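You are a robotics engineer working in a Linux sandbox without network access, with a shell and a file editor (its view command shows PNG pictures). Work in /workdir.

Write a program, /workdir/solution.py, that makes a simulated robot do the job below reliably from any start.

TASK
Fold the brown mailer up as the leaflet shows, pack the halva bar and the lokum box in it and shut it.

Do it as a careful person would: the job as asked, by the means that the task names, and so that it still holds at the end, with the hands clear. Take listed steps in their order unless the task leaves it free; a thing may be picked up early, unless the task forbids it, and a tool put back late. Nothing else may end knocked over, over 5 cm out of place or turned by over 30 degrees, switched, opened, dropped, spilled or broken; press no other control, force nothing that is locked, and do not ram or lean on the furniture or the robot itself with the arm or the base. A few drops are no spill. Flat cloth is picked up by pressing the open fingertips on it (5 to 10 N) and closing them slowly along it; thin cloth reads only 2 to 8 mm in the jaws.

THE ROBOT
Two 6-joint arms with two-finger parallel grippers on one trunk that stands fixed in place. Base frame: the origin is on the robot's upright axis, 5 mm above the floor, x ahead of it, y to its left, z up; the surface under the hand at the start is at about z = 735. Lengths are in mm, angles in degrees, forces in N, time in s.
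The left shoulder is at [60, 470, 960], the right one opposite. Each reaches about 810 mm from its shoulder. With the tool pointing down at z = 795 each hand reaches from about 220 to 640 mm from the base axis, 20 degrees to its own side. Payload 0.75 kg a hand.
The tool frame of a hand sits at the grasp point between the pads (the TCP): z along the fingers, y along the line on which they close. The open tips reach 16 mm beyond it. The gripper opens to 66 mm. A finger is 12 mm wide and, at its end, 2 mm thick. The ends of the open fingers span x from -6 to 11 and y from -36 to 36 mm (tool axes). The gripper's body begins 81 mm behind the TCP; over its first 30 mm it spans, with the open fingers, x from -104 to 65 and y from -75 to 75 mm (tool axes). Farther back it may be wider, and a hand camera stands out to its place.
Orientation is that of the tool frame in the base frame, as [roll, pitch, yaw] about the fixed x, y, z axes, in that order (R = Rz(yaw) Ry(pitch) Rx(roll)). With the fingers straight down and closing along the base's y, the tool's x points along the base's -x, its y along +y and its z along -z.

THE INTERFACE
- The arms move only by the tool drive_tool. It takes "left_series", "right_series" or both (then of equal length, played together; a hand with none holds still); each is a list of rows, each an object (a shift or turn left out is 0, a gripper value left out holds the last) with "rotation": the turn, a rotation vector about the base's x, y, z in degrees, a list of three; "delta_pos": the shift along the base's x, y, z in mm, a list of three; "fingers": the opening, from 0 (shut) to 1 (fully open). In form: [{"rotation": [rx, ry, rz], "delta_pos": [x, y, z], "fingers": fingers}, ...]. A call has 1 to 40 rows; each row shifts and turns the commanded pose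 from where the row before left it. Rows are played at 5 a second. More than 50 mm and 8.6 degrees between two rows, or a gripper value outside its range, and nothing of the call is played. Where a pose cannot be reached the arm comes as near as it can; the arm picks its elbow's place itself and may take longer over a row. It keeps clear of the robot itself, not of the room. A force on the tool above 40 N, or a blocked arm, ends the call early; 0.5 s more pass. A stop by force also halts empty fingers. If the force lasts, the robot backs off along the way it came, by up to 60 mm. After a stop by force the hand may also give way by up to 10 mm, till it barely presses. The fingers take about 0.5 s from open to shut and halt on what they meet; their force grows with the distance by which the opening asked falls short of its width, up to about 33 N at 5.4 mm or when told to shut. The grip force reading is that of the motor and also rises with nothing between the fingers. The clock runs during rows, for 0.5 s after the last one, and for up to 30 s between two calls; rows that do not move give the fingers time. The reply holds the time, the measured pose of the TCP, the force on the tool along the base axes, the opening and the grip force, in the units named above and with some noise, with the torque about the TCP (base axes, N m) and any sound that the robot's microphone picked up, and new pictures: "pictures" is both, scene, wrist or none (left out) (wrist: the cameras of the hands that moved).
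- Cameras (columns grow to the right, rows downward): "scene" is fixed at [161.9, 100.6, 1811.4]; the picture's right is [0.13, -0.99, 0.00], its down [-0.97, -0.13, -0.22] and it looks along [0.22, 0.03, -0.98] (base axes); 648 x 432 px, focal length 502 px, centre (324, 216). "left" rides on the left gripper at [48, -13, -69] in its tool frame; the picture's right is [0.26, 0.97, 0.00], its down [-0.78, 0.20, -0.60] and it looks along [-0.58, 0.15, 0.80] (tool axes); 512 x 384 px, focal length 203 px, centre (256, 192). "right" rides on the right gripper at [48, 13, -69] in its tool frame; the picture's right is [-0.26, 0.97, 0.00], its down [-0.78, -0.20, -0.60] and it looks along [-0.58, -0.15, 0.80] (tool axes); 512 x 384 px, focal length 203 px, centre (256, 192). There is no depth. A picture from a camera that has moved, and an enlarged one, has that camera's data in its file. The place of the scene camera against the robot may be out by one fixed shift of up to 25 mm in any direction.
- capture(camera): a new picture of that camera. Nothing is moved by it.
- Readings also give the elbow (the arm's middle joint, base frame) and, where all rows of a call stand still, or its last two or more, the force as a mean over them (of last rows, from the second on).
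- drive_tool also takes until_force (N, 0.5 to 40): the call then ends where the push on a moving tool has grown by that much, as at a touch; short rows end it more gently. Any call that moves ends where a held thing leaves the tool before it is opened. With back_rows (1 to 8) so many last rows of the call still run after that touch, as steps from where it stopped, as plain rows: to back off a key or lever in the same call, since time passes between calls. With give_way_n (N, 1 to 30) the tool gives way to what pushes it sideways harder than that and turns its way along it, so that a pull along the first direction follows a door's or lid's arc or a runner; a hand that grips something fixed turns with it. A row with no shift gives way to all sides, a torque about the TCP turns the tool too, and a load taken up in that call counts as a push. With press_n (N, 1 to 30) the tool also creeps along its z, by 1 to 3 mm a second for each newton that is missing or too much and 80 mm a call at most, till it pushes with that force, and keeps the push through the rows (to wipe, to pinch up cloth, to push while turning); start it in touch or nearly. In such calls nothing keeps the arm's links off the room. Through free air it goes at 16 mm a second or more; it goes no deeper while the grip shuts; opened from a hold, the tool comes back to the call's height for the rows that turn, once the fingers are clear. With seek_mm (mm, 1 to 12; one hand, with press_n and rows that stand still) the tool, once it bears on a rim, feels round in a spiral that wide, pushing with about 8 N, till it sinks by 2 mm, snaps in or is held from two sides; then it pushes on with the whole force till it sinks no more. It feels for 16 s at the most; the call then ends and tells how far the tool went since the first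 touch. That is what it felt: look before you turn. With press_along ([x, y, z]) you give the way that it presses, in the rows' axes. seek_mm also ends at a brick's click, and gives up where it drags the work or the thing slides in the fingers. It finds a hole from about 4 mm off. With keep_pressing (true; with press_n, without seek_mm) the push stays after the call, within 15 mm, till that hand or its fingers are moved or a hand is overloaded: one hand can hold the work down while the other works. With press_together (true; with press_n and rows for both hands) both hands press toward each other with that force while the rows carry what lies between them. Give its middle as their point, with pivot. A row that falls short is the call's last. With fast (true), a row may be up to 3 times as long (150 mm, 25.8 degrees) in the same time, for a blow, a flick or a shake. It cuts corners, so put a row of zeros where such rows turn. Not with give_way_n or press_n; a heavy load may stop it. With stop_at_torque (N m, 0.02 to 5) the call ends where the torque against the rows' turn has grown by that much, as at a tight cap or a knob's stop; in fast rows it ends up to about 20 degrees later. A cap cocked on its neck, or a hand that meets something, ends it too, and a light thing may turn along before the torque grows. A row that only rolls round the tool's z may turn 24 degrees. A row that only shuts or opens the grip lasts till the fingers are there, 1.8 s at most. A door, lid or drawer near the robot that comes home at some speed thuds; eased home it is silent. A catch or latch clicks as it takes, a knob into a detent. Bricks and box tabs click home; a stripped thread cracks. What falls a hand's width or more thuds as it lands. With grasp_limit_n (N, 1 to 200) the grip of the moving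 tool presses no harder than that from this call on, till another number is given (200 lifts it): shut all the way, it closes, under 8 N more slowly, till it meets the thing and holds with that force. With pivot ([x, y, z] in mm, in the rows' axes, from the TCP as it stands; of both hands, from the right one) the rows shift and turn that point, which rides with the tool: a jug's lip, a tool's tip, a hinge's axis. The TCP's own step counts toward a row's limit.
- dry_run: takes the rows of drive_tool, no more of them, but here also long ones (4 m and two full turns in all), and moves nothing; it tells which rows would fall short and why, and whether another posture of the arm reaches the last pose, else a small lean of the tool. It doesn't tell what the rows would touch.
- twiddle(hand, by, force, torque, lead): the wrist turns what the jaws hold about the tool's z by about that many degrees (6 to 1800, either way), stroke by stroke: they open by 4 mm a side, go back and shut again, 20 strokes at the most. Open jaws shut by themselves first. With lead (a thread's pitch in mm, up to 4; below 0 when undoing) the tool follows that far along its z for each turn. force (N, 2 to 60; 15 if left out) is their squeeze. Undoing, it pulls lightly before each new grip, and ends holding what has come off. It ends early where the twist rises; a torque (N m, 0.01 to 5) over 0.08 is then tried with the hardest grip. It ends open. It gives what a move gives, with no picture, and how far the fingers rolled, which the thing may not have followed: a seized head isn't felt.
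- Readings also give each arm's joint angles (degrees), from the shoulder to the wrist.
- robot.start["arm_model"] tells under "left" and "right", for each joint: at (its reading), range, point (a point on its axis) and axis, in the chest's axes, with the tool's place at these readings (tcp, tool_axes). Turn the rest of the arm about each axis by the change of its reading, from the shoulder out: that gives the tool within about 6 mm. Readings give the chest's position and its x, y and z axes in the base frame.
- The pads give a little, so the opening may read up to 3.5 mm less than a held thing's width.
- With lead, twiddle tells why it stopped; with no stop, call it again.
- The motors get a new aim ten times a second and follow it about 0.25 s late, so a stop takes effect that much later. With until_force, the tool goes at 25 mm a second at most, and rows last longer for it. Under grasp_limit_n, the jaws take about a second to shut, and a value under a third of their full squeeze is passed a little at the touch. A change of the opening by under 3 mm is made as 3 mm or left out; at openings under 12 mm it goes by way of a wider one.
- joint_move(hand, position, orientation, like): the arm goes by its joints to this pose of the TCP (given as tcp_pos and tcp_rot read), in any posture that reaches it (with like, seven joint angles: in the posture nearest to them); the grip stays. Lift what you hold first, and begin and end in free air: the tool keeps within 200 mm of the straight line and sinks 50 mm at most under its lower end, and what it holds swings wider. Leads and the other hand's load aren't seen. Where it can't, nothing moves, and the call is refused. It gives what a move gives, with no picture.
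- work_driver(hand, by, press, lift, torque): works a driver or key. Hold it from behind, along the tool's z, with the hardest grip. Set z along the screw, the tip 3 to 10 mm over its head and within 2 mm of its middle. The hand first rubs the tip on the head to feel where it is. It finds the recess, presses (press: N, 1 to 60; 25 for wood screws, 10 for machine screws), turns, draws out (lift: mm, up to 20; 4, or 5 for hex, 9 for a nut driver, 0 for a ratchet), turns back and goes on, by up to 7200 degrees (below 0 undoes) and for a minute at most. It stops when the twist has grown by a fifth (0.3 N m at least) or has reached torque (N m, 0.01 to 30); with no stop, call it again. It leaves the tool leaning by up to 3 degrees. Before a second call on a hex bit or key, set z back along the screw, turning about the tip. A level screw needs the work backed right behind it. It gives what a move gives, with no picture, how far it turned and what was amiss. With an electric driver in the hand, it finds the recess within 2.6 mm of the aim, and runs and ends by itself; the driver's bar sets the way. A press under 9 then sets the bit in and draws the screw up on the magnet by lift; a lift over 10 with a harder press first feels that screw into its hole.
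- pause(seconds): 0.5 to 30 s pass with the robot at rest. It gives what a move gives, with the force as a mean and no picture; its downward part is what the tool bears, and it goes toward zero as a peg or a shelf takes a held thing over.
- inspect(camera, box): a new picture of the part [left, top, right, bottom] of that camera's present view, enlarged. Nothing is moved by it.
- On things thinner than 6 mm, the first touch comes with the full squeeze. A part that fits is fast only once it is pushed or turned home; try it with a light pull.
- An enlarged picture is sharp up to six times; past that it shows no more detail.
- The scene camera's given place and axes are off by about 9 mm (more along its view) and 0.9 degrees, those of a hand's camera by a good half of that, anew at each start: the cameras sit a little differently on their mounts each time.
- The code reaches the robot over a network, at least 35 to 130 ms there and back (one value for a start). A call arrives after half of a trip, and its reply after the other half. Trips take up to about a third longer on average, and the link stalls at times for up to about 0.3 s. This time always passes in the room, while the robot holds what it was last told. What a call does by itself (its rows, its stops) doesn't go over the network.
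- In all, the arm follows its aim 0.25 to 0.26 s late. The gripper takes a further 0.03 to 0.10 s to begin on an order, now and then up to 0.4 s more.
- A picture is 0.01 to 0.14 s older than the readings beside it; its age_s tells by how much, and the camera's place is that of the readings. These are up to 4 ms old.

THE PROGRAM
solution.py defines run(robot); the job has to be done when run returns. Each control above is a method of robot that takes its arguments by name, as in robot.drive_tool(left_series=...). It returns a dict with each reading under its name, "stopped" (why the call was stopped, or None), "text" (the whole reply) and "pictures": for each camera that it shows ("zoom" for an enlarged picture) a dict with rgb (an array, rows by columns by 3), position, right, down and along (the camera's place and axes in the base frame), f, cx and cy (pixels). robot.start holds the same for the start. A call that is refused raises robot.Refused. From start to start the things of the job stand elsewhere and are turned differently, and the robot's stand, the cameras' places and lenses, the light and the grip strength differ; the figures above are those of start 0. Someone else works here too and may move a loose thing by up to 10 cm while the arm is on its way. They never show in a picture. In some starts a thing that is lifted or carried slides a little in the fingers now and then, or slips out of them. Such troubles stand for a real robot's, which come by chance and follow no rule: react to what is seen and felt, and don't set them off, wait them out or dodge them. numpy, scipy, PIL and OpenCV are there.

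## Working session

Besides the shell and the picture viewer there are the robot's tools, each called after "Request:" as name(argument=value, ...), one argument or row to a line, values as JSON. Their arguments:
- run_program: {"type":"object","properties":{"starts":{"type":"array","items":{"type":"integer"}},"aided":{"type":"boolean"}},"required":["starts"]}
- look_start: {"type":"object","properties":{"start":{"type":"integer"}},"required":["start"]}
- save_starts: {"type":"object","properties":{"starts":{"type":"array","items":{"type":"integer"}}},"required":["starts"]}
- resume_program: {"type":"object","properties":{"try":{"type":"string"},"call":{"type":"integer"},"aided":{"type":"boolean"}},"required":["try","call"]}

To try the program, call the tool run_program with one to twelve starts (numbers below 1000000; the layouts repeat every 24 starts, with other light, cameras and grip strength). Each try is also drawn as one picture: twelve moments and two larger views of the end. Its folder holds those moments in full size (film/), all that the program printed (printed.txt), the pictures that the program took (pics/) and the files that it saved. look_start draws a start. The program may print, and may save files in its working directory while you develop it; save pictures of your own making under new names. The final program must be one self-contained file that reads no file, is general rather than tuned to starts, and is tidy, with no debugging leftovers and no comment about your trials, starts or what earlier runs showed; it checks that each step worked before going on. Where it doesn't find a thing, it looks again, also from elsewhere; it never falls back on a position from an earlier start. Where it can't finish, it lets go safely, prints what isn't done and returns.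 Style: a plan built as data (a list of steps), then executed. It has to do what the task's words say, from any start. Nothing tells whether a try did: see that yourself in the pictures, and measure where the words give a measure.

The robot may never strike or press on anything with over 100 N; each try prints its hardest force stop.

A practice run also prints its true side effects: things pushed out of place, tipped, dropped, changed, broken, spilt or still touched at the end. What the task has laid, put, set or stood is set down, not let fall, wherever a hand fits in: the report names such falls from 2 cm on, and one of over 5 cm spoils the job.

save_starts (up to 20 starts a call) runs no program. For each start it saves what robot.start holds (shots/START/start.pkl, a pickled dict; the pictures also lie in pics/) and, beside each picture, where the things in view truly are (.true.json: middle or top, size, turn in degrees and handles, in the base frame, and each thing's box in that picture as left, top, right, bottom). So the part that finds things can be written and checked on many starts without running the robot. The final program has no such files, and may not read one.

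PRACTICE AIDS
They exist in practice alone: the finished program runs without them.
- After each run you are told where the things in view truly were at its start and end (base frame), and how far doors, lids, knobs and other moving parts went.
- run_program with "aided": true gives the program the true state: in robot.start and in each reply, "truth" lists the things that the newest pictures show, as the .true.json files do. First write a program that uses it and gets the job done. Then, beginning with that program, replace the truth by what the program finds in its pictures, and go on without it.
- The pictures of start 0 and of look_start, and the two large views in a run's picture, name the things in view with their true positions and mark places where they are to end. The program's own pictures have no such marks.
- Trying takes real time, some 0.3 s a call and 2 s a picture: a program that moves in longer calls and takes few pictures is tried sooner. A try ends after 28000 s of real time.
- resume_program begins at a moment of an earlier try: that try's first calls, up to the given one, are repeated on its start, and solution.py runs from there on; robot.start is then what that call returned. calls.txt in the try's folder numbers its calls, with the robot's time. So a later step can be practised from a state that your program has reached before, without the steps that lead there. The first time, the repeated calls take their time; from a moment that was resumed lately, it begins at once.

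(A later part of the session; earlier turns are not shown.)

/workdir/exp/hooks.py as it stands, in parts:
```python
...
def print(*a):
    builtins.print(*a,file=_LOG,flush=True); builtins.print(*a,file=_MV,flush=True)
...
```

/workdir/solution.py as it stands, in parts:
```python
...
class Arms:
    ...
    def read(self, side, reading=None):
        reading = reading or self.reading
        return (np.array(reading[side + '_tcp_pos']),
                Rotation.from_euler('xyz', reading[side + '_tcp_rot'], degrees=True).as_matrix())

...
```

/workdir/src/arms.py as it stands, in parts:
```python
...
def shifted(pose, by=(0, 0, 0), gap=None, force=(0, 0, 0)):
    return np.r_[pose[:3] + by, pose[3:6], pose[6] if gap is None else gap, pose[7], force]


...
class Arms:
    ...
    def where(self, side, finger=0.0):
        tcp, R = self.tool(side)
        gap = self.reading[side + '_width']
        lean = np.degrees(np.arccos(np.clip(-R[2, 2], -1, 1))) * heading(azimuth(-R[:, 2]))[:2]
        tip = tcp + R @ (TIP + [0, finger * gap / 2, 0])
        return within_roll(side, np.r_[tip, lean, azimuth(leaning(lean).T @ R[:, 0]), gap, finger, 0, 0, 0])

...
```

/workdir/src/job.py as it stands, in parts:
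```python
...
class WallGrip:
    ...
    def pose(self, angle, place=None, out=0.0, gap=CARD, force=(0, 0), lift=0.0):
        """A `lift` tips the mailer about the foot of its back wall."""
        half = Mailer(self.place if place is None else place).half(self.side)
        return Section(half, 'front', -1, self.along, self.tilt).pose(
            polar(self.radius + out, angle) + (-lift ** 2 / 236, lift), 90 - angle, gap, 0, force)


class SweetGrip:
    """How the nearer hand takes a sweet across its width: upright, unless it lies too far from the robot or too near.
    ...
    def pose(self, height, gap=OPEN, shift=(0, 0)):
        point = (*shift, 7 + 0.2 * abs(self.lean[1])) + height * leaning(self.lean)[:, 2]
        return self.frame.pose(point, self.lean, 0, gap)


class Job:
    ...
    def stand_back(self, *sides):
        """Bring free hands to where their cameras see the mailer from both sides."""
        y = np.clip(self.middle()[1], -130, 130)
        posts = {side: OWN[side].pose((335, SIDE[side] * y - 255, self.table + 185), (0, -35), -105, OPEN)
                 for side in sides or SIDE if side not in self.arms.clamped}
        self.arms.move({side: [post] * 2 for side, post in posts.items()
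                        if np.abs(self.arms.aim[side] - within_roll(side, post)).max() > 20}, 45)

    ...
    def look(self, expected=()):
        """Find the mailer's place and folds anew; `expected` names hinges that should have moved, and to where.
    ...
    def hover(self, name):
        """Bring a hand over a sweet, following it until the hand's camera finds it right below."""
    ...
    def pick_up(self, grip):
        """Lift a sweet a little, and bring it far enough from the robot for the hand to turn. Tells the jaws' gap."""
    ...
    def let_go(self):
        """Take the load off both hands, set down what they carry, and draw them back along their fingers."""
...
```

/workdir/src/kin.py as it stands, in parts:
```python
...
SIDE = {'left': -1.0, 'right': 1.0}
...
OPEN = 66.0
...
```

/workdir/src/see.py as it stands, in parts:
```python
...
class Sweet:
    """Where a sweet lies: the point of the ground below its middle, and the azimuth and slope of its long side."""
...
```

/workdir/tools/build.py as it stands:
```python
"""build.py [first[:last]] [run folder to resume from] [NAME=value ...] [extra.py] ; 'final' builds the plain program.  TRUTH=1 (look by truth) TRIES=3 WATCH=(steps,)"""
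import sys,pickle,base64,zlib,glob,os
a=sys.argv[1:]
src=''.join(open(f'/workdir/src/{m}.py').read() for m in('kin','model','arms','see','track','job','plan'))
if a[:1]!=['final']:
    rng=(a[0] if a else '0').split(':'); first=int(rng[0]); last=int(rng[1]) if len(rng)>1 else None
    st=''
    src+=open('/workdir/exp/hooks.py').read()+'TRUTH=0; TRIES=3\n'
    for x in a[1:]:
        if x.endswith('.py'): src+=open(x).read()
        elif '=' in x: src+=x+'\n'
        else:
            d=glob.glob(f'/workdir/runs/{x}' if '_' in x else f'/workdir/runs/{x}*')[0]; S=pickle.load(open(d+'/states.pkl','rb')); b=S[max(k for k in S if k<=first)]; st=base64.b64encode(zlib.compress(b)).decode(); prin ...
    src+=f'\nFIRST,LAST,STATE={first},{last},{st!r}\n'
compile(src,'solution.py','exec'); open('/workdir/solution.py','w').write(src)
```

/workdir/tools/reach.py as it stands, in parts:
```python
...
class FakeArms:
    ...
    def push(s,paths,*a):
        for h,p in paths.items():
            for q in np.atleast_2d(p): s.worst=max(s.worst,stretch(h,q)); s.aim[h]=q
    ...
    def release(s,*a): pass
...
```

```bash
cd /workdir && cat runs/102_start136/out.txt | cut -c1-220; tail -40 runs/102_start136/moves.txt | cut -c1-160
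```

```text
== 15 pack the halva bar (call 335, 736.4 s)
343  S [366   0 740 -90] 
365  S [366   2 740 -90] 
end 365 788.6
== 15 pack the halva bar (call 335, 736.4 s)
336 l [-124.3    1.    44.6] e[-1.6  1.   1.6] F[-4.7 -4.4  5.2] w65.9 r [121.3   2.5  46. ] e[-1.5  2.5  3.1] F[ 4.1 -4.2  4.4] w63.7
337 l [-111.2    0.4   34.3] e[0.8 0.4 0.3] F[-4.2 -5.7  4.3] w65.9 r [112.5   0.2  34.2] e[0.5 0.2 0.2] F[ 3.4 -4.   4.2] w63.7
338 l [-138.    -7.6   35.7] e[-0.6  0.8 -0.3] F[-0.9  5.9 -6.6] w65.9 r [63.9  6.1 35.5] e[ 1.6  2.3 -0.5] F[10.6 -4.5  4.1] w63.7
339 l [-246.5  -16.6  163.6] e[ 0.7 -1.5 -0.4] F[ 2.3  7.1 -4.9] w65.9 r [172.2   7.9 160.4] e[ 0.1 -2.7 -3.6] F[-3.9  4.  -4.4] w63.7
340 l [-257.4  -27.2  182.6] e[-2.4  0.2 -0.9] F[-0.8 -0.3 -5. ] w65.9 r [255.5 -29.  184.4] e[ 0.5 -1.6  0.9] F[ 0.8  1.  -4.9] w63.7
340
341
343  S [366   0 740 -90] 
track time 0.7
343
344 l [-493.5  -96.   101.8] e[-0.1 -1.1  1.3] F[-0.8  2.2  3.8] w65.9
346 l [-488.9  -79.3   42.3] e[ 1.6  0.3 -0.2] F[-1.  -1.6  2.6] w65.9
347 l [-489.8  -76.1   29.4] e[0.8 3.4 0.9] F[-0.   2.3  3.5] w65.9
348 l [-491.   -79.7   28. ] e[-0.5 -0.1 -0.5] F[2.5 2.1 3.6] w65.9
350 l [-492.1  -79.6    5.8] e[-1.6 -0.   0.3] F[0.8 2.8 3.3] w65.9
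351 clamp left (4,) 44.8 4.6
352 l [-491.9  -66.8   21. ] e[-1.2 -3.1 -0.5] F[-0.1 -6.4  0.6] w44.8
353 l [-22.1 -14.8  84.2] e[-2.1 -4.8 -1.8] F[-11.3  -5.6  -0.1] w44.8
354 l [-11.3  -7.1  78.6] e[-0.4  1.5 -0.1] F[-13.6  -7.6  -0.9] w44.8
355 l [ 0.5 -7.8 70.3] e[ 0.5 -0.8  0.3] F[-13.2  -9.3  -0.2] w44.8
356 l [ 2.1 -4.6 12.1] e[2.1 2.4 3.1] F[ 0.5 -0.9  3.2] w44.8
358 l [  2.1 -30.7 106.8] e[ 2.1 -0.7 -3.2] F[13.6  8.  -1.5] w51.8
359 l [ 15.  -31.  123.9] e[-0.  -1.   3.9] F[-14.7  -7.6  -1.7] w65.9
361 l [-189.4  -32.3  150.1] e[0.6 2.7 0.1] F[6.1 5.2 0. ] w65.9
362 l [-255.2  -32.8  182.9] e[-0.6 -0.2 -0.6] F[4.  8.3 0. ] w65.9
362
363
365  S [366   2 740 -90] 
track time 0.8
end 365 788.6
```

```bash
cd /workdir && cat > exp/x_lookfirst.py <<'E'
_co=carry_out
def carry_out(job,step,_done=[]):
    if not _done:
        _done.append(1)
        for h in SIDE: job.arms.aim[h]=job.arms.where(h)
        job.look()
    return _co(job,step)
E
python3 tools/build.py 15:16 100_start136 exp/x_lookfirst.py; sed -n 370,378p runs/101_start136/calls.txt | cut -c1-120
```

```text
resume 100_start136 call 334
370 796.6 s drive_tool
371 800.3 s drive_tool
372 800.4 s inspect
373 800.4 s capture
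374 800.5 s capture
375 807.6 s drive_tool
376 807.6 s capture
377 810.0 s drive_tool
378 815.0 s drive_tool
```

Request:
resume_program(
  try="101_start136",
  call=374,
)

```text
start 136: the program ran to its end; ended at 1086 s after 171 calls; force stops 0; side effects: sweet halva was dropped, not set down; halva bar was let fall 16 cm into its place; picture: runs/103_start136/film.png
truly, at the start (base frame, mm): brown mailer middle [293.0, -2.0, 738.0], turned -90.0 degrees; halva bar middle [266.0, 358.0, 746.0], turned -101.0 degrees; brown mailer inside top [297.0, -2.0, 740.0], turned -90.0 degrees; lokum box middle [466.0, -291.0, 746.0], turned -17.0 degrees; brown mailer left wall top middle [292.0, 160.0, 738.0], turned to 0.0 degrees (shut 90.0, open 0.0); brown mailer left inner wall middle [292.0, 194.0, 738.0], turned to 0.0 degrees (shut 90.0, open 0.0); brown mailer right wall top middle [294.0, -165.0, 738.0], turned to 0.0 degrees (shut 90.0, open 0.0); brown mailer left outer wall middle [292.0, 127.0, 738.0], turned to -0.0 degrees (shut 90.0, open 0.0); brown mailer right outer wall middle [293.0, -131.0, 738.0], turned to -0.0 degrees (shut 90.0, open 0.0); brown mailer right inner wall middle [294.0, -199.0, 738.0], turned to 0.0 degrees (shut 90.0, open 0.0); brown mailer left back ear middle [380.0, 119.0, 738.0], turned to 0.0 degrees (shut 90.0, open 0.0); brown mailer right back ear middle [382.0, -123.0, 738.0], turned to 0.0 degrees (shut 90.0, open 0.0); brown mailer left front ear middle [204.0, 118.0, 738.0], turned to -0.0 degrees (shut 90.0, open 0.0); brown mailer right front ear middle [205.0, -124.0, 738.0], turned to -0.0 degrees (shut 90.0, open 0.0); brown mailer left lid wing middle [471.0, 108.0, 738.0],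 turned to 0.0 degrees (shut 90.0, open 0.0); brown mailer right lid wing middle [472.0, -111.0, 738.0], turned to 0.0 degrees (shut 90.0, open 0.0)
truly, at the end (base frame, mm): brown mailer middle [369.0, 0.0, 738.0], turned -90.0 degrees; halva bar middle [365.0, 2.0, 749.0], turned 82.0 degrees; brown mailer inside top [373.0, 0.0, 740.0], turned -90.0 degrees; lokum box middle [460.0, -325.0, 746.0], turned 0.0 degrees; brown mailer left lid wing middle [429.0, 109.0, 858.0], turned to 0.1 degrees (shut 90.0, open 0.0); brown mailer right lid wing middle [428.0, -110.0, 858.0], turned to 0.4 degrees (shut 90.0, open 0.0); brown mailer right wall top middle [368.0, -96.0, 800.0], turned to 84.3 degrees (shut 90.0, open 0.0); brown mailer left wall top middle [370.0, 95.0, 800.0], turned to 84.9 degrees (shut 90.0, open 0.0); brown mailer right outer wall middle [368.0, -99.0, 769.0], turned to 89.6 degrees (shut 90.0, open 0.0); brown mailer left outer wall middle [370.0, 98.0, 769.0], turned to 89.6 degrees (shut 90.0, open 0.0); brown mailer left front ear middle [336.0, 95.0, 768.0], turned to 89.5 degrees (shut 90.0, open 0.0); brown mailer right inner wall middle [368.0, -92.0, 770.0], turned to 95.0 degrees (shut 90.0, open 0.0); brown mailer left inner wall middle [370.0, 91.0, 770.0], turned to 94.4 degrees (shut 90.0, open 0.0); brown mailer tuck flap middle [430.0, -1.0, 941.0], turned to -2.8 degrees (shut 90.0, open 0.0); brown mailer lid middle [429.0, -1.0, 857.0], turned to 0.7 degrees (shut 90.0, open 0.0); brown mailer front wall middle [310.0, 0.0, 769.0], turned to 89.4 degrees (shut 90.0, open 0.0)
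truly, parts that move: brown mailer left wall top turns from 90 (shut) to 0 (open) degrees: 0 at the start, 0 to 84.9 on the way, 84.9 at the end; brown mailer left inner wall turns from 90 (shut) to 0 (open) degrees: 0 at the start, 0 to 94.4 on the way, 94.4 at the end; brown mailer right wall top turns from 90 (shut) to 0 (open) degrees: 0 at the start, 0 to 84.3 on the way, 84.3 at the end; brown mailer left outer wall turns from 90 (shut) to 0 (open) degrees: -0 at the start, -0 to 90.4 on the way, 89.6 at the end; brown mailer right outer wall turns from 90 (shut) to 0 (open) degrees: -0 at the start, -0 to 90.4 on the way, 89.6 at the end; brown mailer right inner wall turns from 90 (shut) to 0 (open) degrees: 0 at the start, 0 to 95 on the way, 95 at the end; brown mailer left back ear turns from 90 (shut) to 0 (open) degrees: 0 at the start, 0 to 0 on the way, 0 at the end; brown mailer right back ear turns from 90 (shut) to 0 (open) degrees: 0 at the start, 0 to 0 on the way, 0 at the end
FAILED 15 pack the halva bar
```

```bash
cd /workdir && cat runs/103_start136/out.txt | cut -c1-220; tail -30 runs/103_start136/moves.txt | cut -c1-160
```

```text
== 15 pack the halva bar (call 335, 798.3 s)
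339  S [366   0 740 -90] 
343  S [366   0 740 -90] 
pack the halva bar: the halva bar is nowhere to be seen
370  S [366   0 740 -90] 
pack the halva bar: the halva bar is nowhere to be seen
397  S [366   0 740 -90] 
pack the halva bar: the halva bar is nowhere to be seen
424  S [366   0 740 -90] 
pack the halva bar: the halva bar is nowhere to be seen
451  S [366   0 740 -90] 
pack the halva bar: the halva bar is nowhere to be seen
478  S [366  -1 740 -90] 
pack the halva bar: the halva bar is nowhere to be seen
505  S [366   0 740 -90] 
FAILED 15 pack the halva bar
end 505 1086.3
473 l [-257.8  -27.7  187.9] e[-1.7  1.8  1.3] F[ 1.8  1.4 -3.6] w65.9
474 r [229.4  13.8 249.8] e[-0.7 -1.2  0.7] F[ 5.8 -6.8 -2.5] w63.7
475 r [257.1 -28.  182.9] e[ 1.6  1.7 -0.6] F[-3.   7.6 -0.8] w63.7
475
476
478  S [366  -1 740 -90] 
track time 0.5
478
479 l [-494.6  -94.3  103.5] e[-0.7  1.   3. ] F[0.2 2.4 3.9] w65.9
481 l [-254.5  -32.8  179.7] e[-0.  -0.2 -3.8] F[-3.4 -6.7 -0.5] w65.9
482
483 l [-400.4  -90.4  250. ] e[ 0.1 -1.8  1.5] F[ 0.7  0.7 -2.5] w65.9
485 l [-329.    81.3  246.5] e[ 2.4 -0.5 -2. ] F[-3.9 -9.1 -3.5] w65.9
487 l [-472.4   13.7  251.8] e[-1.3  2.6  3.3] F[1.3 9.3 2.6] w65.9
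489 l [-231.4   10.1  245.2] e[-0.4 -2.4 -3.3] F[-6.3 -8.1 -4.4] w65.9
491 l [-254.8  -29.4  186.1] e[-0.3  3.3  2.6] F[4.  6.4 0.1] w65.9
492 r [399.  -84.2 251.5] e[-0.6 -0.3  3. ] F[ 1.3  2.9 -3.2] w63.7
494 r [329.3  85.3 246. ] e[ 0.7 -0.4 -2.5] F[ 3.  -7.8 -3.3] w63.7
496 r [468.   16.  247.7] e[-1.  -0.5 -0.8] F[-1.4  8.1  1.3] w63.7
498 r [228.7  13.9 249.4] e[-0.3 -1.2  0.9] F[ 5.4 -7.1 -2. ] w63.7
pack the halva bar: the halva bar is nowhere to be seen
500 l [-255.9  -28.5  187. ] e[-1.1  0.9  0.9] F[-0.8 -0.9 -5.1] w65.9
501 r [228.5  13.1 250.1] e[-0.2 -0.9  0.7] F[ 5.2 -6.5 -3.6] w63.7
502 r [256.9 -29.5 184.3] e[1.4 0.2 0.8] F[-3.4  6.6 -0.7] w63.7
502
503
505  S [366   0 740 -90] 
track time 0.5
FAILED 15 pack the halva bar
end 505 1086.3
```

```bash
cd /workdir && ls runs/103_start136/pics | head -8; head -24 runs/103_start136/moves.txt | cut -c1-130; f=$(ls runs/103_start136/pics/*zoom.png | head -1); cp $f view/a.png; echo $f
```

```text
425_right.json
425_right.png
426_scene.json
426_scene.png
428_zoom.json
428_zoom.png
429_left.json
429_left.png
== 15 pack the halva bar (call 335, 798.3 s)
336 l [-243.4  -38.7  180.8] e[ 5.9  4.  -2.7] F[ 4.8  6.1 -0.1] w65.9 r [254.5 -11.5 191.2] e[-5.3  0.1  7.7] F[-4.   6.3 -1.6] w
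336
337
339  S [366   0 740 -90] 
track time 0.6
340 l [-254.4  -32.1  183.6] e[ 0.1 -0.1  0.1] F[ 3.9  6.9 -0.9] w65.9 r [255.4 -28.8 182.4] e[-0.1  0.2 -1.1] F[ 3.6 -5.3 -0.3] w
340
341
343  S [366   0 740 -90] 
track time 0.5
343
344 l [-495.5  -94.6  101.4] e[-2.4  0.   0.9] F[-1.4  1.5  3. ] w65.9
346 l [-253.1  -33.5  179.4] e[ 1.4 -1.5 -4.1] F[-3.3 -6.7  0. ] w65.9
347
348 l [-400.5  -87.5  250.5] e[-0.8  0.4  2. ] F[ 0.2 -0.8 -4.9] w65.9
350 l [-329.1   81.   246.9] e[ 1.6 -1.6 -1.6] F[-4.  -9.5 -4. ] w65.9
352 l [-471.4   14.   250.9] e[-1.1  2.3  2.4] F[1.5 8.3 2.3] w65.9
354 l [-228.1   10.6  246.4] e[ 2.2 -2.5 -2.1] F[-7.4 -7.1 -3.4] w65.9
356 l [-255.4  -27.9  185.7] e[-0.9  4.1  2.2] F[ 3.5  6.9 -0.6] w65.9
357 r [401.2 -82.7 250.1] e[1.  0.5 1.6] F[ 0.4  0.4 -4. ] w63.7
359 r [329.   86.6 249.4] e[-0.3  0.2  0.9] F[ 4.3 -7.2 -2.7] w63.7
361 r [468.4  17.  245.4] e[-1.3 -0.2 -3.1] F[-0.6  7.7  1.6] w63.7
363 r [229.9  15.9 249.4] e[0.2 0.1 0.9] F[ 6.3 -6.8 -3.8] w63.7
runs/103_start136/pics/428_zoom.png
```

View /workdir/view/a.png

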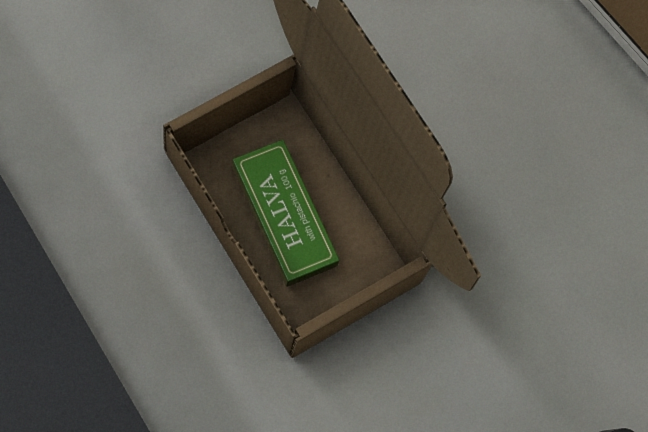

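```bash
cd /workdir && cat > exp/x_near.py <<'E'
_co=carry_out
SPOTS={'halva bar':(222,420,-7),'lokum box':(238,-300,75)}
def carry_out(job,step):
    if step.action is Job.pack:
        name=step.arguments[0]; arms=job.arms
        for _ in range(4):
            try:
                grip=job.hover(name); x,y,yaw=SPOTS[name]
                goal=SweetGrip(Sweet(name,(x,y,job.table),yaw)); side=grip.side
                grip.lean=goal.lean
                width=job.pick_up(grip); print('place',name,goal.lean)
                up=goal.pose(16,width)
                arms.push({side:[shifted(up,(320-up[0],0,0)),up]})
                arms.push({side:goal.pose(-.5,width)},8); arms.release(side,OPEN); arms.push({side:goal.pose(100)}); job.stand_back(); break
            except Trouble as t: print('placing',t); job.let_go()
    return _co(job,step)
E
python3 tools/build.py 15:17 100_start136 exp/x_near.py
```

```text
resume 100_start136 call 334
```

Request:
resume_program(
  try="100_start136",
  call=334,
)

```text
start 136: the program ran to its end; ended at 914 s after 100 calls; force stops 0; side effects: none; picture: runs/104_start136/film.png
truly, at the start (base frame, mm): brown mailer middle [293.0, -2.0, 738.0], turned -90.0 degrees; halva bar middle [266.0, 358.0, 746.0], turned -101.0 degrees; brown mailer inside top [297.0, -2.0, 740.0], turned -90.0 degrees; lokum box middle [466.0, -291.0, 746.0], turned -17.0 degrees; brown mailer left wall top middle [292.0, 160.0, 738.0], turned to 0.0 degrees (shut 90.0, open 0.0); brown mailer left inner wall middle [292.0, 194.0, 738.0], turned to 0.0 degrees (shut 90.0, open 0.0); brown mailer right wall top middle [294.0, -165.0, 738.0], turned to 0.0 degrees (shut 90.0, open 0.0); brown mailer left outer wall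 middle [292.0, 127.0, 738.0], turned to -0.0 degrees (shut 90.0, open 0.0); brown mailer right outer wall middle [293.0, -131.0, 738.0], turned to -0.0 degrees (shut 90.0, open 0.0); brown mailer right inner wall middle [294.0, -199.0, 738.0], turned to 0.0 degrees (shut 90.0, open 0.0); brown mailer left back ear middle [380.0, 119.0, 738.0], turned to 0.0 degrees (shut 90.0, open 0.0); brown mailer right back ear middle [382.0, -123.0, 738.0], turned to 0.0 degrees (shut 90.0, open 0.0); brown mailer left front ear middle [204.0, 118.0, 738.0], turned to -0.0 degrees (shut 90.0, open 0.0); brown mailer right front ear middle [205.0, -124.0, 738.0], turned to -0.0 degrees (shut 90.0, open 0.0); brown mailer left lid wing middle [471.0, 108.0, 738.0], turned to 0.0 degrees (shut 90.0, open 0.0); brown mailer right lid wing middle [472.0, -111.0, 738.0], turned to 0.0 degrees (shut 90.0, open 0.0)
truly, at the end (base frame, mm): brown mailer middle [372.0, 2.0, 738.0], turned -92.0 degrees; halva bar middle [364.0, -3.0, 749.0], turned 88.0 degrees; brown mailer inside top [376.0, 2.0, 740.0], turned -92.0 degrees; lokum box middle [365.0, 2.0, 767.0], turned -92.0 degrees; brown mailer right lid wing middle [430.0, -110.0, 858.0], turned to 0.4 degrees (shut 90.0, open 0.0); brown mailer left lid wing middle [438.0, 109.0, 858.0], turned to 0.1 degrees (shut 90.0, open 0.0); brown mailer left wall top middle [375.0, 97.0, 800.0], turned to 84.9 degrees (shut 90.0, open 0.0); brown mailer right wall top middle [369.0, -93.0, 800.0], turned to 84.3 degrees (shut 90.0, open 0.0); brown mailer left outer wall middle [375.0, 100.0, 769.0], turned to 89.6 degrees (shut 90.0, open 0.0); brown mailer left front ear middle [342.0, 98.0, 768.0], turned to 89.5 degrees (shut 90.0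, open 0.0); brown mailer right outer wall middle [368.0, -97.0, 769.0], turned to 89.6 degrees (shut 90.0, open 0.0); brown mailer left inner wall middle [375.0, 93.0, 770.0], turned to 94.4 degrees (shut 90.0, open 0.0); brown mailer right inner wall middle [369.0, -89.0, 770.0], turned to 94.9 degrees (shut 90.0, open 0.0); brown mailer tuck flap middle [438.0, 0.0, 941.0], turned to -2.8 degrees (shut 90.0, open 0.0); brown mailer lid middle [434.0, 0.0, 857.0], turned to -0.8 degrees (shut 90.0, open 0.0); brown mailer front wall middle [313.0, 4.0, 769.0], turned to 89.2 degrees (shut 90.0, open 0.0)
truly, parts that move: brown mailer left wall top turns from 90 (shut) to 0 (open) degrees: 0 at the start, 0 to 84.9 on the way, 84.9 at the end; brown mailer left inner wall turns from 90 (shut) to 0 (open) degrees: 0 at the start, 0 to 94.4 on the way, 94.4 at the end; brown mailer right wall top turns from 90 (shut) to 0 (open) degrees: 0 at the start, 0 to 84.3 on the way, 84.3 at the end; brown mailer left outer wall turns from 90 (shut) to 0 (open) degrees: -0 at the start, -0 to 89.6 on the way, 89.6 at the end; brown mailer right outer wall turns from 90 (shut) to 0 (open) degrees: -0 at the start, -0 to 90.4 on the way, 89.6 at the end; brown mailer right inner wall turns from 90 (shut) to 0 (open) degrees: 0 at the start, 0 to 95 on the way, 94.9 at the end; brown mailer left back ear turns from 90 (shut) to 0 (open) degrees: 0 at the start, 0 to 0 on the way, 0 at the end; brown mailer right back ear turns from 90 (shut) to 0 (open) degrees: 0 at the start, 0 to 0 on the way, 0 at the end
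```

```bash
cd /workdir && cat runs/104_start136/out.txt | cut -c1-220; cat runs/104_start136/moves.txt | grep -v "^[0-9]*$" | cut -c1-130 | head -120
```

```text
== 15 pack the halva bar (call 335, 736.4 s)
place halva bar [-11.9  -1.5]
357  S [366  -2 740 -90] 
pack the halva bar: the halva bar has been moved
373  S [366  -2 740 -90] 
396  S [368   2 740 -92] 
== 16 pack the lokum box (call 396, 836.8 s)
place lokum box [ 2.6 -9.7]
434  S [370   2 740 -92] 
end 434 913.9
== 15 pack the halva bar (call 335, 736.4 s)
336 r [259.8 -11.8 183.6] e[ 0.  -0.2  0.1] F[ 2.7 -5.7 -1.2] w63.7
337 l [-526.3 -120.   101.5] e[-1.6  0.9  1. ] F[1.2 1.3 3.4] w65.9
339 l [-522.7  -96.6   43. ] e[0.  1.2 1. ] F[-0.8  1.6  3.3] w65.9
340 l [-522.2 -100.3   28.1] e[ 0.4  0.4 -0.2] F[-0.5  2.3  3. ] w65.9
342 l [-522.5 -105.8    5.5] e[ 0.1 -0.4 -0.3] F[-0.2 -0.3  3.5] w65.9
343 clamp left (4,) 45.1 4.7
344 l [-521.8  -91.2   21.1] e[ 1.7 -1.7 -0.3] F[ 0.3 -7.3  1.2] w45.1
place halva bar [-11.9  -1.5]
345 l [-446.6 -162.7   21.6] e[1.7 2.1 0.1] F[ 0.1  6.  -5.4] w45.1
346 l [-446.3 -166.4    4.8] e[ 1.9  1.8 -0.5] F[-0.4  3.7  2.1] w45.1
348 l [-451.  -148.9  102.4] e[-1.6 -1.6 -1.2] F[-1.9 -1.3 -4.8] w65.9
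349 l [-247.4  -43.7  181.1] e[ 1.9 -1.  -2.4] F[-3.1 -6.7  0.9] w65.9
350 l [-122.9    1.2   46.9] e[-0.2  1.2  3.9] F[-5.7 -5.5  5. ] w65.9 r [120.7   1.6  46. ] e[-2.   1.6  3.1] F[ 4.2 -2.9  3.4] w
351 l [-111.7    0.    34.2] e[0.3 0.  0.2] F[-4.9 -5.2  5. ] w65.9 r [113.5   0.4  34.1] e[1.5 0.4 0.1] F[ 2.8 -2.8  4.4] w63.7
352 l [-137.    -7.8   34.9] e[ 0.4  0.6 -1.1] F[-0.2  5.5 -8. ] w65.9 r [65.1  4.7 36.4] e[2.8 0.9 0.4] F[ 9.2 -4.   3.8] w63.7
353 l [-247.4  -16.3  162.4] e[-0.3 -1.2 -1.6] F[ 2.1  4.9 -3.8] w65.9 r [174.2   8.4 160.9] e[ 2.2 -2.2 -3.1] F[-3.5  4.5 -4.7] w
354 l [-255.5  -28.4  182.5] e[-0.5 -1.  -1. ] F[-0.6 -0.4 -6.5] w65.9 r [254.2 -26.8 183.6] e[-0.8  0.6  0.1] F[-0.2 -0.1 -5.8] w
357  S [366  -2 740 -90] 
track time 0.8
358 l [-493.5  -96.4  102.8] e[ 0.4 -0.7  2.3] F[-0.   1.2  3.8] w65.9
360 l [-422.1 -120.9   99.3] e[ 2.2  2.7 -1.2] F[-0.5  2.6  3.9] w65.9
362 l [-394.7 -113.5  132.5] e[-2.  -1.6 -0.4] F[0.1 1.7 3.4] w65.9
364 l [-418.3 -135.9   43.6] e[0.1 2.3 1.5] F[-0.1  0.2  3.9] w65.9
365 l [-417.4 -140.2   29.3] e[1.  0.6 0.9] F[0.2 2.2 3.3] w65.9
pack the halva bar: the halva bar has been moved
367 l [-417.1 -140.4   28.9] e[ 0.4 -0.2 -0.4] F[-0.2  2.  -1.7] w65.9
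368 r [251.9 -28.  184.3] e[-1.1 -0.2  0.7] F[ 1.1 -2.4 -3.3] w63.7
369 l [-419.2 -123.   127.3] e[-1.3 -1.5  0.2] F[-0.2 -2.  -4.8] w65.9
370 l [-253.1  -34.9  180.7] e[ 1.1 -1.9 -2.8] F[-3.  -6.8 -0.5] w65.9
373  S [366  -2 740 -90] 
track time 0.5
374 l [-418.4 -139.8  102. ] e[1.8 2.2 3. ] F[-0.4  2.1  3.6] w65.9
376 l [-323.  -143.9   97. ] e[-0.   0.2 -2.4] F[0.9 1.  3.2] w65.9
378 l [-318.8 -137.5   44.3] e[-0.6  0.9  2.3] F[-0.6  1.8  2.7] w65.9
379 l [-317.1 -140.6   28.3] e[1.2 0.5 0. ] F[-0.   2.   3.1] w65.9
381 l [-318.  -144.3    6.1] e[0.2 1.1 0.4] F[1.4 2.8 3. ] w65.9
382 clamp left (4,) 45.1 5.4
383 l [-321.2  -64.5   21. ] e[-2.3 -0.9 -0.4] F[-2.2 -6.2  1.5] w45.1
384 l [-23.2 -13.3  83.1] e[-3.2 -3.3 -2.9] F[-10.6  -5.4  -0.6] w44.8
385 l [-10.  -10.3  79.4] e[ 0.9 -1.7  0.7] F[-11.5  -6.8  -0.2] w44.8
386 l [ 1.  -7.7 70.3] e[ 1.  -0.7  0.3] F[-9.9 -8.3  0.2] w44.8
387 l [ 2.6 -4.4 14.7] e[2.6 2.6 5.7] F[3.  0.6 3.6] w44.8
389 l [  1.1 -28.4 107.6] e[ 1.1  1.6 -2.4] F[10.9  7.8 -1.8] w51.8
390 l [ 14.5 -30.9 123.1] e[-0.5 -0.9  3.1] F[-15.1  -6.5  -1. ] w65.6
392 l [-189.3  -33.9  149.3] e[ 0.7  1.1 -0.7] F[ 6.1  5.5 -1.2] w65.6
393 l [-254.7  -31.9  184.5] e[-0.4  1.   1. ] F[ 5.3  6.9 -0.8] w65.6
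396  S [368   2 740 -92] 
track time 0.8
== 16 pack the lokum box (call 396, 836.8 s)
397 r [325.   84.3 100. ] e[ 0.3  0.4 -0.5] F[0.  1.5 2.9] w63.7
399 r [317.   96.6  45.7] e[-0.7 -0.4  1.9] F[-0.4 -0.8  2.5] w63.7
400 r [320.8  98.8  30.4] e[0.7 1.1 0.4] F[-1.5  0.7  3.1] w63.7
402 r [324.3  99.9   7.7] e[0.4 0.9 0.3] F[-0.5  0.4  3.2] w63.7
403 clamp right (4,) 49.3 3.8
404 r [326.8  95.5  17.5] e[ 5.5 -2.6 -5.7] F[ 1.2  0.  -6.1] w49.3
place lokum box [ 2.6 -9.7]
405 r [ 306.9 -114.3   22. ] e[ 0.4  2.1 -1.2] F[-2.6  5.6 -5. ] w49.3
406 r [ 307.8 -117.6    7.1] e[1.2 1.6 0.2] F[-0.4  1.9  1.8] w49.3
408 r [ 307.2 -100.7  104.8] e[ 1.2  1.1 -1.1] F[-1.   0.1 -4.2] w65.9
409 r [258.5 -24.8 183.6] e[ 0.3 -1.   0.1] F[-0.5 -3.  -2.8] w65.9
410 r [323.5  84.6  99.9] e[-1.   0.7 -0.6] F[1.5 0.3 2.9] w65.9
412 r [260.3 -24.4 182.7] e[ 2.1 -0.5 -0.8] F[-3.4  5.8 -1.2] w65.9
414 r [291.3 -96.9 101.8] e[-2.2  1.1  0.7] F[0.2 1.1 3.4] w65.9
416 r [ 308.1 -112.    44.8] e[ 0.5 -0.   1. ] F[0.4 1.5 3.1] w65.9
417 r [ 305.8 -114.3   30.7] e[-1.9 -0.1  0.7] F[-1.1  0.7  3.8] w65.9
419 r [ 306.7 -117.     8.4] e[-1.1  0.8  1.1] F[0.1 1.2 3.1] w65.9
420 clamp right (4,) 48.6 5.0
421 r [304.3 -52.4  24.1] e[-1.2 -0.2  1.1] F[ 2.3 -5.5  1.2] w48.6
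422 r [ 20.8 -11.7  86.4] e[ 0.8 -1.7  0.4] F[11.3 -6.  -0.2] w48.6
423 r [10.3 -9.1 79.6] e[-0.6 -0.4  0.9] F[12.3 -6.8 -0.4] w48.6
424 r [-0.9 -7.3 70.2] e[-0.9 -0.3  0.2] F[13.1 -8.1 -0.4] w48.6
425 r [-1.  -6.4 28. ] e[-1.   0.6  1. ] F[ 4.8 -3.3  3.3] w48.0
427 r [  2.  -31.4 103.2] e[ 2.  -1.4 -6.8] F[-7.3  4.1 -2.8] w55.7
428 r [-17.7 -28.4 127.5] e[-2.7  1.6  7.5] F[ 5.7 -2.9  0.5] w65.9
430 r [190.4 -34.9 145.7] e[ 0.4  0.1 -4.3] F[-6.4  4.8 -1.4] w65.9
431 r [259.2 -25.1 184.3] e[ 1.  -1.2  0.8] F[-3.9  6.4 -0.7] w65.9
434  S [370   2 740 -92] 
track time 0.6
end 434 913.9
```

```bash
cd /workdir && cp -r src old/src_104 && python3 tools/build.py final && wc solution.py && awk 'length>120{print FILENAME": "FNR": "length}' solution.py; python3 -m pyflakes solution.py 2>&1 | head; python3 - <<'E'
import ast,re,collections
s=open('/workdir/solution.py').read(); t=ast.parse(s)
words=collections.Counter(re.findall(r'[A-Za-z_]\w*',s))
for n in ast.walk(t):
    if isinstance(n,(ast.FunctionDef,ast.ClassDef)) and words[n.name]<2: print('unused',n.name)
    if isinstance(n,ast.FunctionDef):
        st={x.id for x in ast.walk(n) if isinstance(x,ast.Name) and isinstance(x.ctx,ast.Store)}|{a.arg for a in n.args.args}
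        ld={x.id for x in ast.walk(n) if isinstance(x,ast.Name) and isinstance(x.ctx,ast.Load)}
        if st-ld-{'_','self'}: print(n.name,'unused locals',st-ld-{'_','self'})
for n in t.body:
    if isinstance(n,ast.Assign):
        for x in ast.walk(n.targets[0]):
            if isinstance(x,ast.Name) and words[x.id]<2: print('unused const',x.id)
    if isinstance(n,(ast.Import,ast.ImportFrom)):
        for a in n.names:
            if words[(a.asname or a.name).split('.')[0]]<2: print('unused import',a.name)
E
grep -n "print\|open(\|truth\|pickle" solution.py; grep -n "#" solution.py | grep -v "# ----"
```

```text
 1725 10602 88888 solution.py
python3.13: No module named pyflakes
unused run
unused __getitem__
1712:            print(f'{step.name}: {trouble}')
1723:            print('Not done:', '; '.join(step.name for step in PLAN[number:]))
1725:    print('The mailer is folded, packed and shut.')
23:STIFFNESS = 1000 * np.array([82.0, 250.0, 240.0, 45.0, 80.0, 20.0])  # N mm per radian
113:# Mailer frame: origin in the middle of the floor panel, x to the right, y toward the lid, z up.
454:# Colours are (log red/green, log green/blue), counted from the colour of the table.
797:# The mailer is drawn at a trial place with trial folds, and compared with the pictures. Scores are in square mm.
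799:BARE_COST = 2.5  # for each square mm of card that is drawn over bare background
800:EDGE_WORTH = 8.0  # for each mm of edge that shows where it is drawn
801:FOLD_COST = dict.fromkeys(PANELS, 6.0) | {'lid': 30.0}  # for each degree by which an idle hinge has moved
843:                * ramp(yellow + view.light, 0.42, 0.5))  # shaded card is yellower than the dark fingers
846:        self.region = (region + cv2.dilate(region, None)) / 2  # drawn shapes come out half a pixel too large
956:TABLE, FLOOR = -CARD / 2, CARD / 2  # heights in the mailer's frame
957:SETTING_TIME = 9.0  # a fold that is held this long springs back least
959:# Where the mailer is worked on: x, y and azimuth, written for a lid that points toward the right hand.
1218:        if grip.lean[0] > 8:  # leaning so, the hand would not reach into the box
1249:            return  # no finger fits between it and the wall
```

```bash
cd /workdir && cat src/model.py && sed -n 1,185p src/see.py && tail -32 src/see.py
```

```text
# ---------------------------------------------------------------- the mailer
# Mailer frame: origin in the middle of the floor panel, x to the right, y toward the lid, z up.

CARD = 3.0


def mailer_panels():
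    """Name -> (parent, point on the hinge, direction away from the parent, outline), all lying flat."""
    def both(half):
        return half + [(-x, y) for x, y in reversed(half)]

    corner = [(60 + 22 * np.cos(a), 267.5 + 22 * np.sin(a)) for a in np.radians([0, 22.5, 45, 67.5, 90])]
    panels = {
        'floor': (None, (0, 0), (0, 1), both([(98.2, -59), (98.2, 59)])),
        'front': ('floor', (0, -59), (0, -1), both([(11, -120), (95, -120), (95, -59)])
                  + [(-8, -112), (0, -109), (8, -112)]),
        'back': ('floor', (0, 59), (0, 1), both([(95, 59), (95, 120)])),
        'lid': ('back', (0, 120), (0, 1), both([(87, 120), (87, 234.5)])),
        'flap': ('lid', (0, 234.5), (0, 1), both([(82, 234.5)] + corner)),
    }
    ear = [(95, 62.3), (146, 62.3), (149.5, 66), (149.5, 102), (126, 116.3), (95, 118.3)]
    wing = [(87, 122.5), (95, 124), (107, 129.5), (119, 141), (130, 155), (139, 171), (139, 209.5), (87, 228)]
    for side, s in SIDE.items():
        for name, parent, hinge, outline in (
                ('front ear', 'front', 95, [(x, -y) for x, y in reversed(ear)]),
                ('back ear', 'back', 95, ear),
                ('wing', 'lid', 87, wing),
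                ('outer', 'floor', 98.2, [(98.2, -60.4), (159.2, -60.4), (159.2, 60.4), (98.2, 60.4)]),
                ('top', side + ' outer', 159.2, [(159.2, -60.4), (166.2, -56), (166.2, 56), (159.2, 60.4)]),
                ('inner', side + ' top', 166.2, [(166.2, -56), (224, -53), (224, 53), (166.2, 56)])):
            panels[f'{side} {name}'] = (parent, (s * hinge, 0), (s, 0), [(s * x, y) for x, y in outline][::int(s)])
    return panels


PANELS = mailer_panels()


def panel_frames(angles):
    """Name -> (R, t), which take a panel's flat points to where they are at these fold angles."""
    frames = {}
    for name, (parent, point, away, _) in PANELS.items():
        R, t = frames.get(parent, (np.eye(3), np.zeros(3)))
        point = np.array([*point, 0.0])
        fold = turn(np.radians(angles.get(name, 0.0)) * np.array([away[1], -away[0], 0.0]))
        frames[name] = R @ fold, t + R @ (point - fold @ point)
    return frames


def on_panel(name, point, angles):
    """Where a panel's flat point is at these fold angles, and the panel's axes."""
    R, t = panel_frames(angles)[name]
    return R @ point + t, R


class Mailer:
    """Where the mailer lies (x, y, z of its floor's middle, azimuth of its x axis) and how far it is folded."""

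    def __init__(self, place, angles=None):
        self.place = np.array(place, float)
        self.angles = dict(angles or {})

    def __getitem__(self, name):
        return self.angles.get(name, 0.0)

    def is_box(self):
        return min(self['left outer'], self['right outer']) > 75

    def to_base(self, points):
        return np.asarray(points, float) @ rz(np.radians(self.place[3])).T + self.place[:3]

    def from_base(self, points):
        return (np.asarray(points, float) - self.place[:3]) @ rz(np.radians(self.place[3]))

    def frames(self):
        """Rotations and shifts of all panels, from lying flat to the base frame."""
        R, t = map(np.array, zip(*panel_frames(self.angles).values()))
        return rz(np.radians(self.place[3])) @ R, self.to_base(t)

    def corners(self):
        R, t = self.frames()
        return np.concatenate([np.array(panel[3]) @ R[k, :, :2].T + t[k] for k, panel in enumerate(PANELS.values())])

    def half(self, side):
        """The mailer's frame, mirrored if need be so that this side of it counts as the right one."""
        return Frame(self.place[:3], rz(np.radians(self.place[3])) * [SIDE[side], 1, 1])


class Section:
    """The upright plane across a hinge of the blank, with coordinates (outward from the hinge, up).

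    `camera` (+1 or -1) puts the hand's camera to the left or right of the outward direction. The plane lies
    `along` the hinge from its middle, and the hand leans that way by `tilt`.
    """

    def __init__(self, frame, name, camera, along=0.0, tilt=0.0):
        _, point, away, _ = PANELS[name]
        self.frame, self.camera = frame, camera
        self.axes = np.array([[*away, 0.0], UP])
        hinge = np.abs(np.cross(*self.axes))
        self.origin, self.tilt = np.array([*point, 0.0]) + along * hinge, tilt * hinge

    def pose(self, point, lean=0.0, gap=0.0, finger=0.0, force=(0, 0)):
        """The hand leans outward by `lean`; finger +1 is the outer one."""
        return self.frame.pose(self.origin + point @ self.axes, (lean * self.axes[0] + self.tilt)[:2],
                               azimuth(self.axes[0]) + 90 * self.camera, gap, finger * self.camera, force @ self.axes)

    def of(self, point):
        return (self.frame.of(point) - self.origin) @ self.axes.T


def polar(radius, degrees):
    return radius * heading(degrees)[:2]


def crease(length, degrees):
    """The moment (N mm) that it takes to fold a fresh crease of this length that far."""
    return 0.036 * length * (0.35 * degrees + 0.65 * np.clip(degrees, -18, 18))


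# ---------------------------------------------------------------- pictures
# Colours are (log red/green, log green/blue), counted from the colour of the table.

CARD_COLOUR, CARD_LIGHT = np.array([0.15, 0.23]), 0.72
SWEETS = {'halva bar': ((110, 45, 18), (-0.31, 0.49)), 'lokum box': ((100, 48, 19), (0.45, -0.16))}


class View:
    """A picture with its camera: `axes` holds the picture's right, down and along as columns."""

    def __init__(self, name, picture, reading, white=(0, 0, 1)):
        self.name, self.reading = name, reading
        self.rgb = np.asarray(picture['rgb'])
        self.focal, self.centre = picture['f'], np.array([picture['cx'], picture['cy']]) - 0.5
        self.position = np.array(picture['position'], float)
        self.axes = np.column_stack([picture['right'], picture['down'], picture['along']])
        self.size = np.array(self.rgb.shape[1::-1])
        self.balance(white)

    def balance(self, white):
        """Count colour and light from those of the table, given as (log red/green, log green/blue, green)."""
        rgb = cv2.GaussianBlur(self.rgb.astype(np.float32), (0, 0), 0.7) + 2
        self.colour = np.log(rgb[..., :2] / rgb[..., 1:]) - np.float32(white[:2])
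        self.colour[rgb[..., 1] > 252] = 0
        self.light = rgb[..., 1] / np.float32(white[2])

    def project(self, points):
        d = (points - self.position) @ self.axes
        return self.focal * d[..., :2] / np.maximum(d[..., 2:], 1.0) + self.centre

    def onto(self, pixels, height):
        """The points at this height that lie behind these pixels."""
        rays = np.c_[(pixels - self.centre) / self.focal, np.ones(len(pixels))] @ self.axes.T
        return self.position + rays * (height - self.position[2]) / rays[:, 2:]

    def shows(self, pixels, margin=2):
        return ((pixels >= margin) & (pixels < self.size - 1 - margin)).all(-1)

    def brown(self):
        """About 1 on card and 0 on the table."""
        return np.clip((self.colour / CARD_COLOUR).min(-1), -0.2, 1.1).astype(np.float32)


def sample(image, pixels):
    return map_coordinates(image, [pixels[..., 1], pixels[..., 0]], order=1)


def shades(views, points):
    """Colour and light of these points in each picture that shows them."""
    seen = []
    for view in views:
        pixels = view.project(points)
        columns, rows = pixels[view.shows(pixels)].astype(int).T
        rgb = cv2.blur(view.rgb, (3, 3))[rows, columns] + 2.0
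        seen.append(np.c_[np.log(rgb[:, :2] / rgb[:, 1:]), rgb[:, 1]])
    return np.concatenate(seen)


def white_by_table(view, height):
    """The table's shade, which is the brightest large one in front of the robot."""
    seen = shades([view], np.array([(x, y, height) for x in range(240, 570, 10) for y in range(-480, 480, 10)]))
    return np.median(seen[seen[:, 2] >= np.percentile(seen[:, 2], 70)], axis=0)


def white_by_card(views, mailer):
    """The table's shade as it follows from the blank's, which glare does not wash out."""
    seen = shades(views, mailer.to_base([(x, y, 0) for x in range(-60, 61, 10) for y in range(-60, 230, 10)]))
    card = np.median(seen[seen[:, 2] > 0.6 * np.percentile(seen[:, 2], 80)], axis=0)
    return np.r_[card[:2] - CARD_COLOUR, card[2] / CARD_LIGHT]


def find_steps(image, pixels, normals, reach, usable=None):
    """Along each normal, the place where the image falls most within `reach` pixels, and that fall."""
    along = np.arange(-reach - 4, reach + 4.1, 0.5)
    line = pixels[:, None] + along[None, :, None] * normals[:, None]
    kernel = np.linspace(4, -4, 17) * np.exp(-np.linspace(4, -4, 17) ** 2 / 6)
    fall = np.lib.stride_tricks.sliding_window_view(sample(image, line), 17, 1) @ kernel / kernel[:8].sum()
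    if usable is not None:
        fine = sample(usable, line) > 0.9
        fall *= fine[:, :-16] & fine[:, 14:-2] & fine[:, 16:]
    k, best = np.arange(len(pixels)), fall[:, 1:-1].argmax(1) + 1
    before, top, after = fall[k, best - 1], fall[k, best], fall[k, best + 1]
    shift = along[best + 8] + 0.25 * np.clip((after - before) / np.maximum(2 * top - before - after, 1e-6), -1, 1)
    return pixels + shift[:, None] * normals, top * (top >= np.maximum(before, after))


def picture_normals(view, points, tangents, outward):
    """Pixels of edge points, and the edges' unit normals in the picture on the side of `outward`."""
    pixels = view.project(points)
    normals = (view.project(points + 0.1 * tangents) - pixels)[:, ::-1] * [1, -1]
    normals /= np.linalg.norm(normals, axis=1, keepdims=True) + 1e-9
    return pixels, normals * np.sign(((view.project(points + 0.1 * outward) - pixels) * normals).sum(1))[:, None]


def blank_outline():
    """Points on the outline of the flat blank, with their outward normals."""
    outlines = [np.array(panel[3], np.float32) for panel in PANELS.values()]
    found = []
    for outline in outlines:
        for a, b in zip(outline, np.roll(outline, -1, 0)):
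            length = np.linalg.norm(b - a)
            normal, count = np.array([b[1] - a[1], a[0] - b[0]]) / length, max(1, int(length / 4))
            for point in a + (b - a) * (np.arange(count)[:, None] + 0.5) / count:
                if all(cv2.pointPolygonTest(other, (point + d * normal).tolist(), False) < 0
                       for other in outlines for d in (1, 6)):
                    found.append([*point, 0, *normal, 0])
    found = np.array(found)
    tabs = (np.abs(found[:, 0]) > 223) & (np.abs(np.abs(found[:, 1]) - 31) < 13)
    return found[~tabs, :3], found[~tabs, 3:]


def finger_outline():
    """Points, tangents and outward directions on the outline that the open fingers show to their camera."""
    found = []
    for s in (-1, 1):
        for corner, tangent, outward, lengths in (
                ((8.48, s * 34.52, 15.64), (0.21, s * 0.42, -1), (1, 0, 0), np.arange(3, 36, 3)),
                ((-1.46, s * 33, 15.64), (-0.33, s * 0.09, -1), (-1, 0, 0), np.arange(3, 36, 3)),
                ((3.5, s * 33, 15.64), (1, 0, 0), (0, 0, 1), (-2.5, -1, 0, 1, 2.5))):
            found += [np.r_[np.add(corner, np.multiply(tangent, d)), tangent, outward] for d in lengths]
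    return np.hsplit(np.array(found), 3)


BLANK, FINGERS = blank_outline(), finger_outline()


def find_blank(view, height):
    """The flat blank's rough place in a picture from above, and the share of its shape that matches."""
    cell, low = 4.0, np.array([-160.0, -660.0])
    grid = np.stack(np.meshgrid(low[0] + cell * np.arange(270), low[1] + cell * np.arange(330), [height],
                                indexing='ij'), -1)[:, :, 0]
    evidence = sample(np.clip(2 * view.brown() - 1, -1, 1) * (view.light > 0.33), view.project(grid))
    best = (-np.inf, None)
    for yaw in range(-270, 90, 3):
        shape = np.zeros((161, 161), np.uint8)
        for *_, outline in PANELS.values():
            corners = np.array(outline) @ rz(np.radians(yaw))[:2, :2].T / cell + 80
            cv2.fillPoly(shape, [np.round(corners[:, ::-1] * 16).astype(np.int32)], 1, shift=4)
        shape = 2 * shape.astype(np.float32) - cv2.dilate(shape, np.ones((11, 11), np.uint8))
        _, score, _, at = cv2.minMaxLoc(cv2.matchTemplate(evidence, shape / np.abs(shape).sum(), cv2.TM_CCORR))
        if score > best[0]:
            best = score, Mailer([*(low + cell * (np.array(at[::-1]) + 80)), height, yaw])
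    return best[::-1]


def blank_edges(view, mailer, reach):
    """Points of the flat blank's outline, where the picture shows them, and the outline's normals there."""
    points, outward = BLANK
    R = rz(np.radians(mailer.place[3]))
    facing = ((mailer.from_base(view.position) - points) * outward).sum(1) > 0
    points = points + np.where(facing, -CARD / 2, CARD / 2)[:, None] * UP
    pixels, normals = picture_normals(view, mailer.to_base(points), np.cross(UP, outward) @ R.T, outward @ R.T)
    found, fall = find_steps(view.brown(), pixels, normals, reach, (view.light > 0.28).astype(np.float32))
    return points[fall > 0.45], found[fall > 0.45], normals[fall > 0.45]


class Sweet:
    """Where a sweet lies: the point of the ground below its middle, and the azimuth and slope of its long side."""

    def __init__(self, name, foot, yaw, slope=0.0):
        self.name, self.foot, self.yaw, self.slope = name, np.array(foot, float), yaw, slope
        self.size = np.array(SWEETS[name][0])

    def face(self, level=-1, margin=0.0):
        """A grid of points over its bottom (level -1) or its top (level 1), grown by a margin."""
        R = rz(np.radians(self.yaw)) @ ry(np.radians(self.slope))
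        grid = np.array([(x, y, level) for x in np.linspace(-1, 1, 9) for y in np.linspace(-1, 1, 5)])
        return grid * (self.size / 2 + (margin, margin, 0)) @ R.T + self.foot + np.abs(R[2]) @ self.size / 2 * UP


def sweet_mask(view, name):
    """Where a picture has a sweet's colour, which glare makes pale."""
    colour = np.array(SWEETS[name][1])
    share = view.colour @ colour / (colour @ colour)
    stray = np.abs(view.colour @ [colour[1], -colour[0]]) / (colour @ colour)
    mask = (share > np.interp(view.light, (0.6, 1), (0.45, 0.22))) & (stray < 0.55 * share) & (view.light > 0.13)
    return cv2.morphologyEx(cv2.medianBlur(mask.astype(np.uint8), 3), cv2.MORPH_CLOSE, np.ones((5, 5), np.uint8))


def shows_sweet(view, sweet):
    """Whether a sweet's colour shows all over its top, if it lies there."""
    pixels = view.project(sweet.face(1, -4))
    near = cv2.dilate(sweet_mask(view, sweet.name), np.ones((15, 15), np.uint8))
            for side, (points, found, normals) in fingers.items():
                lens.position, lens.axes = self.mount(side)
                parts.append(((lens.project(points) - found) * normals).sum(1) * 2)
            for view, (points, found, normals) in zip(views, edges):
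                parts.append(((self.locate(view).project(mailer.to_base(points)) - found) * normals).sum(1) / 3)
            return parts

        x = np.r_[np.degrees(np.r_[self.arms.zero['left'], self.arms.zero['right']]),
                  self.error['left'], self.error['right'], self.error['scene'], mailer.place]
        for reach, softness in ((10, 3.0), (5, 1.0), (4, 1.0)):
            x = least_squares(lambda x: np.concatenate(misfit(x)), x, loss='cauchy', f_scale=softness,
                              x_scale=np.r_[spread, 10, 10, 10, 1], max_nfev=25).x
            left = [3 * np.median(np.abs(part)) if len(part) > 30 else np.inf for part in misfit(x)[3:]]
            edges = [blank_edges(self.locate(view), mailer, reach) for view in views]
        if np.sum(np.array(left) < 1.0) < len(views) - 2:
            raise Trouble('the pictures of the mailer do not agree')
        return mailer

    @staticmethod
    def match_blank(view, mailer):
        """The blank's edges in a picture whose camera is only roughly known."""
        position, axes, x = view.position, view.axes, np.zeros(6)
        for reach in (40, 30, 20, 12, 6):
            points, found, normals = blank_edges(view, mailer, reach)

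            def misfit(x):
                view.position, view.axes = position + 30 * x[:3], turn(0.1 * x[3:]) @ axes
                return np.r_[((view.project(mailer.to_base(points)) - found) * normals).sum(1), x * reach / 2]

            x = least_squares(misfit, x, loss='cauchy', f_scale=reach / 5, max_nfev=15).x
            misfit(x)
        return blank_edges(view, mailer, 4)
```

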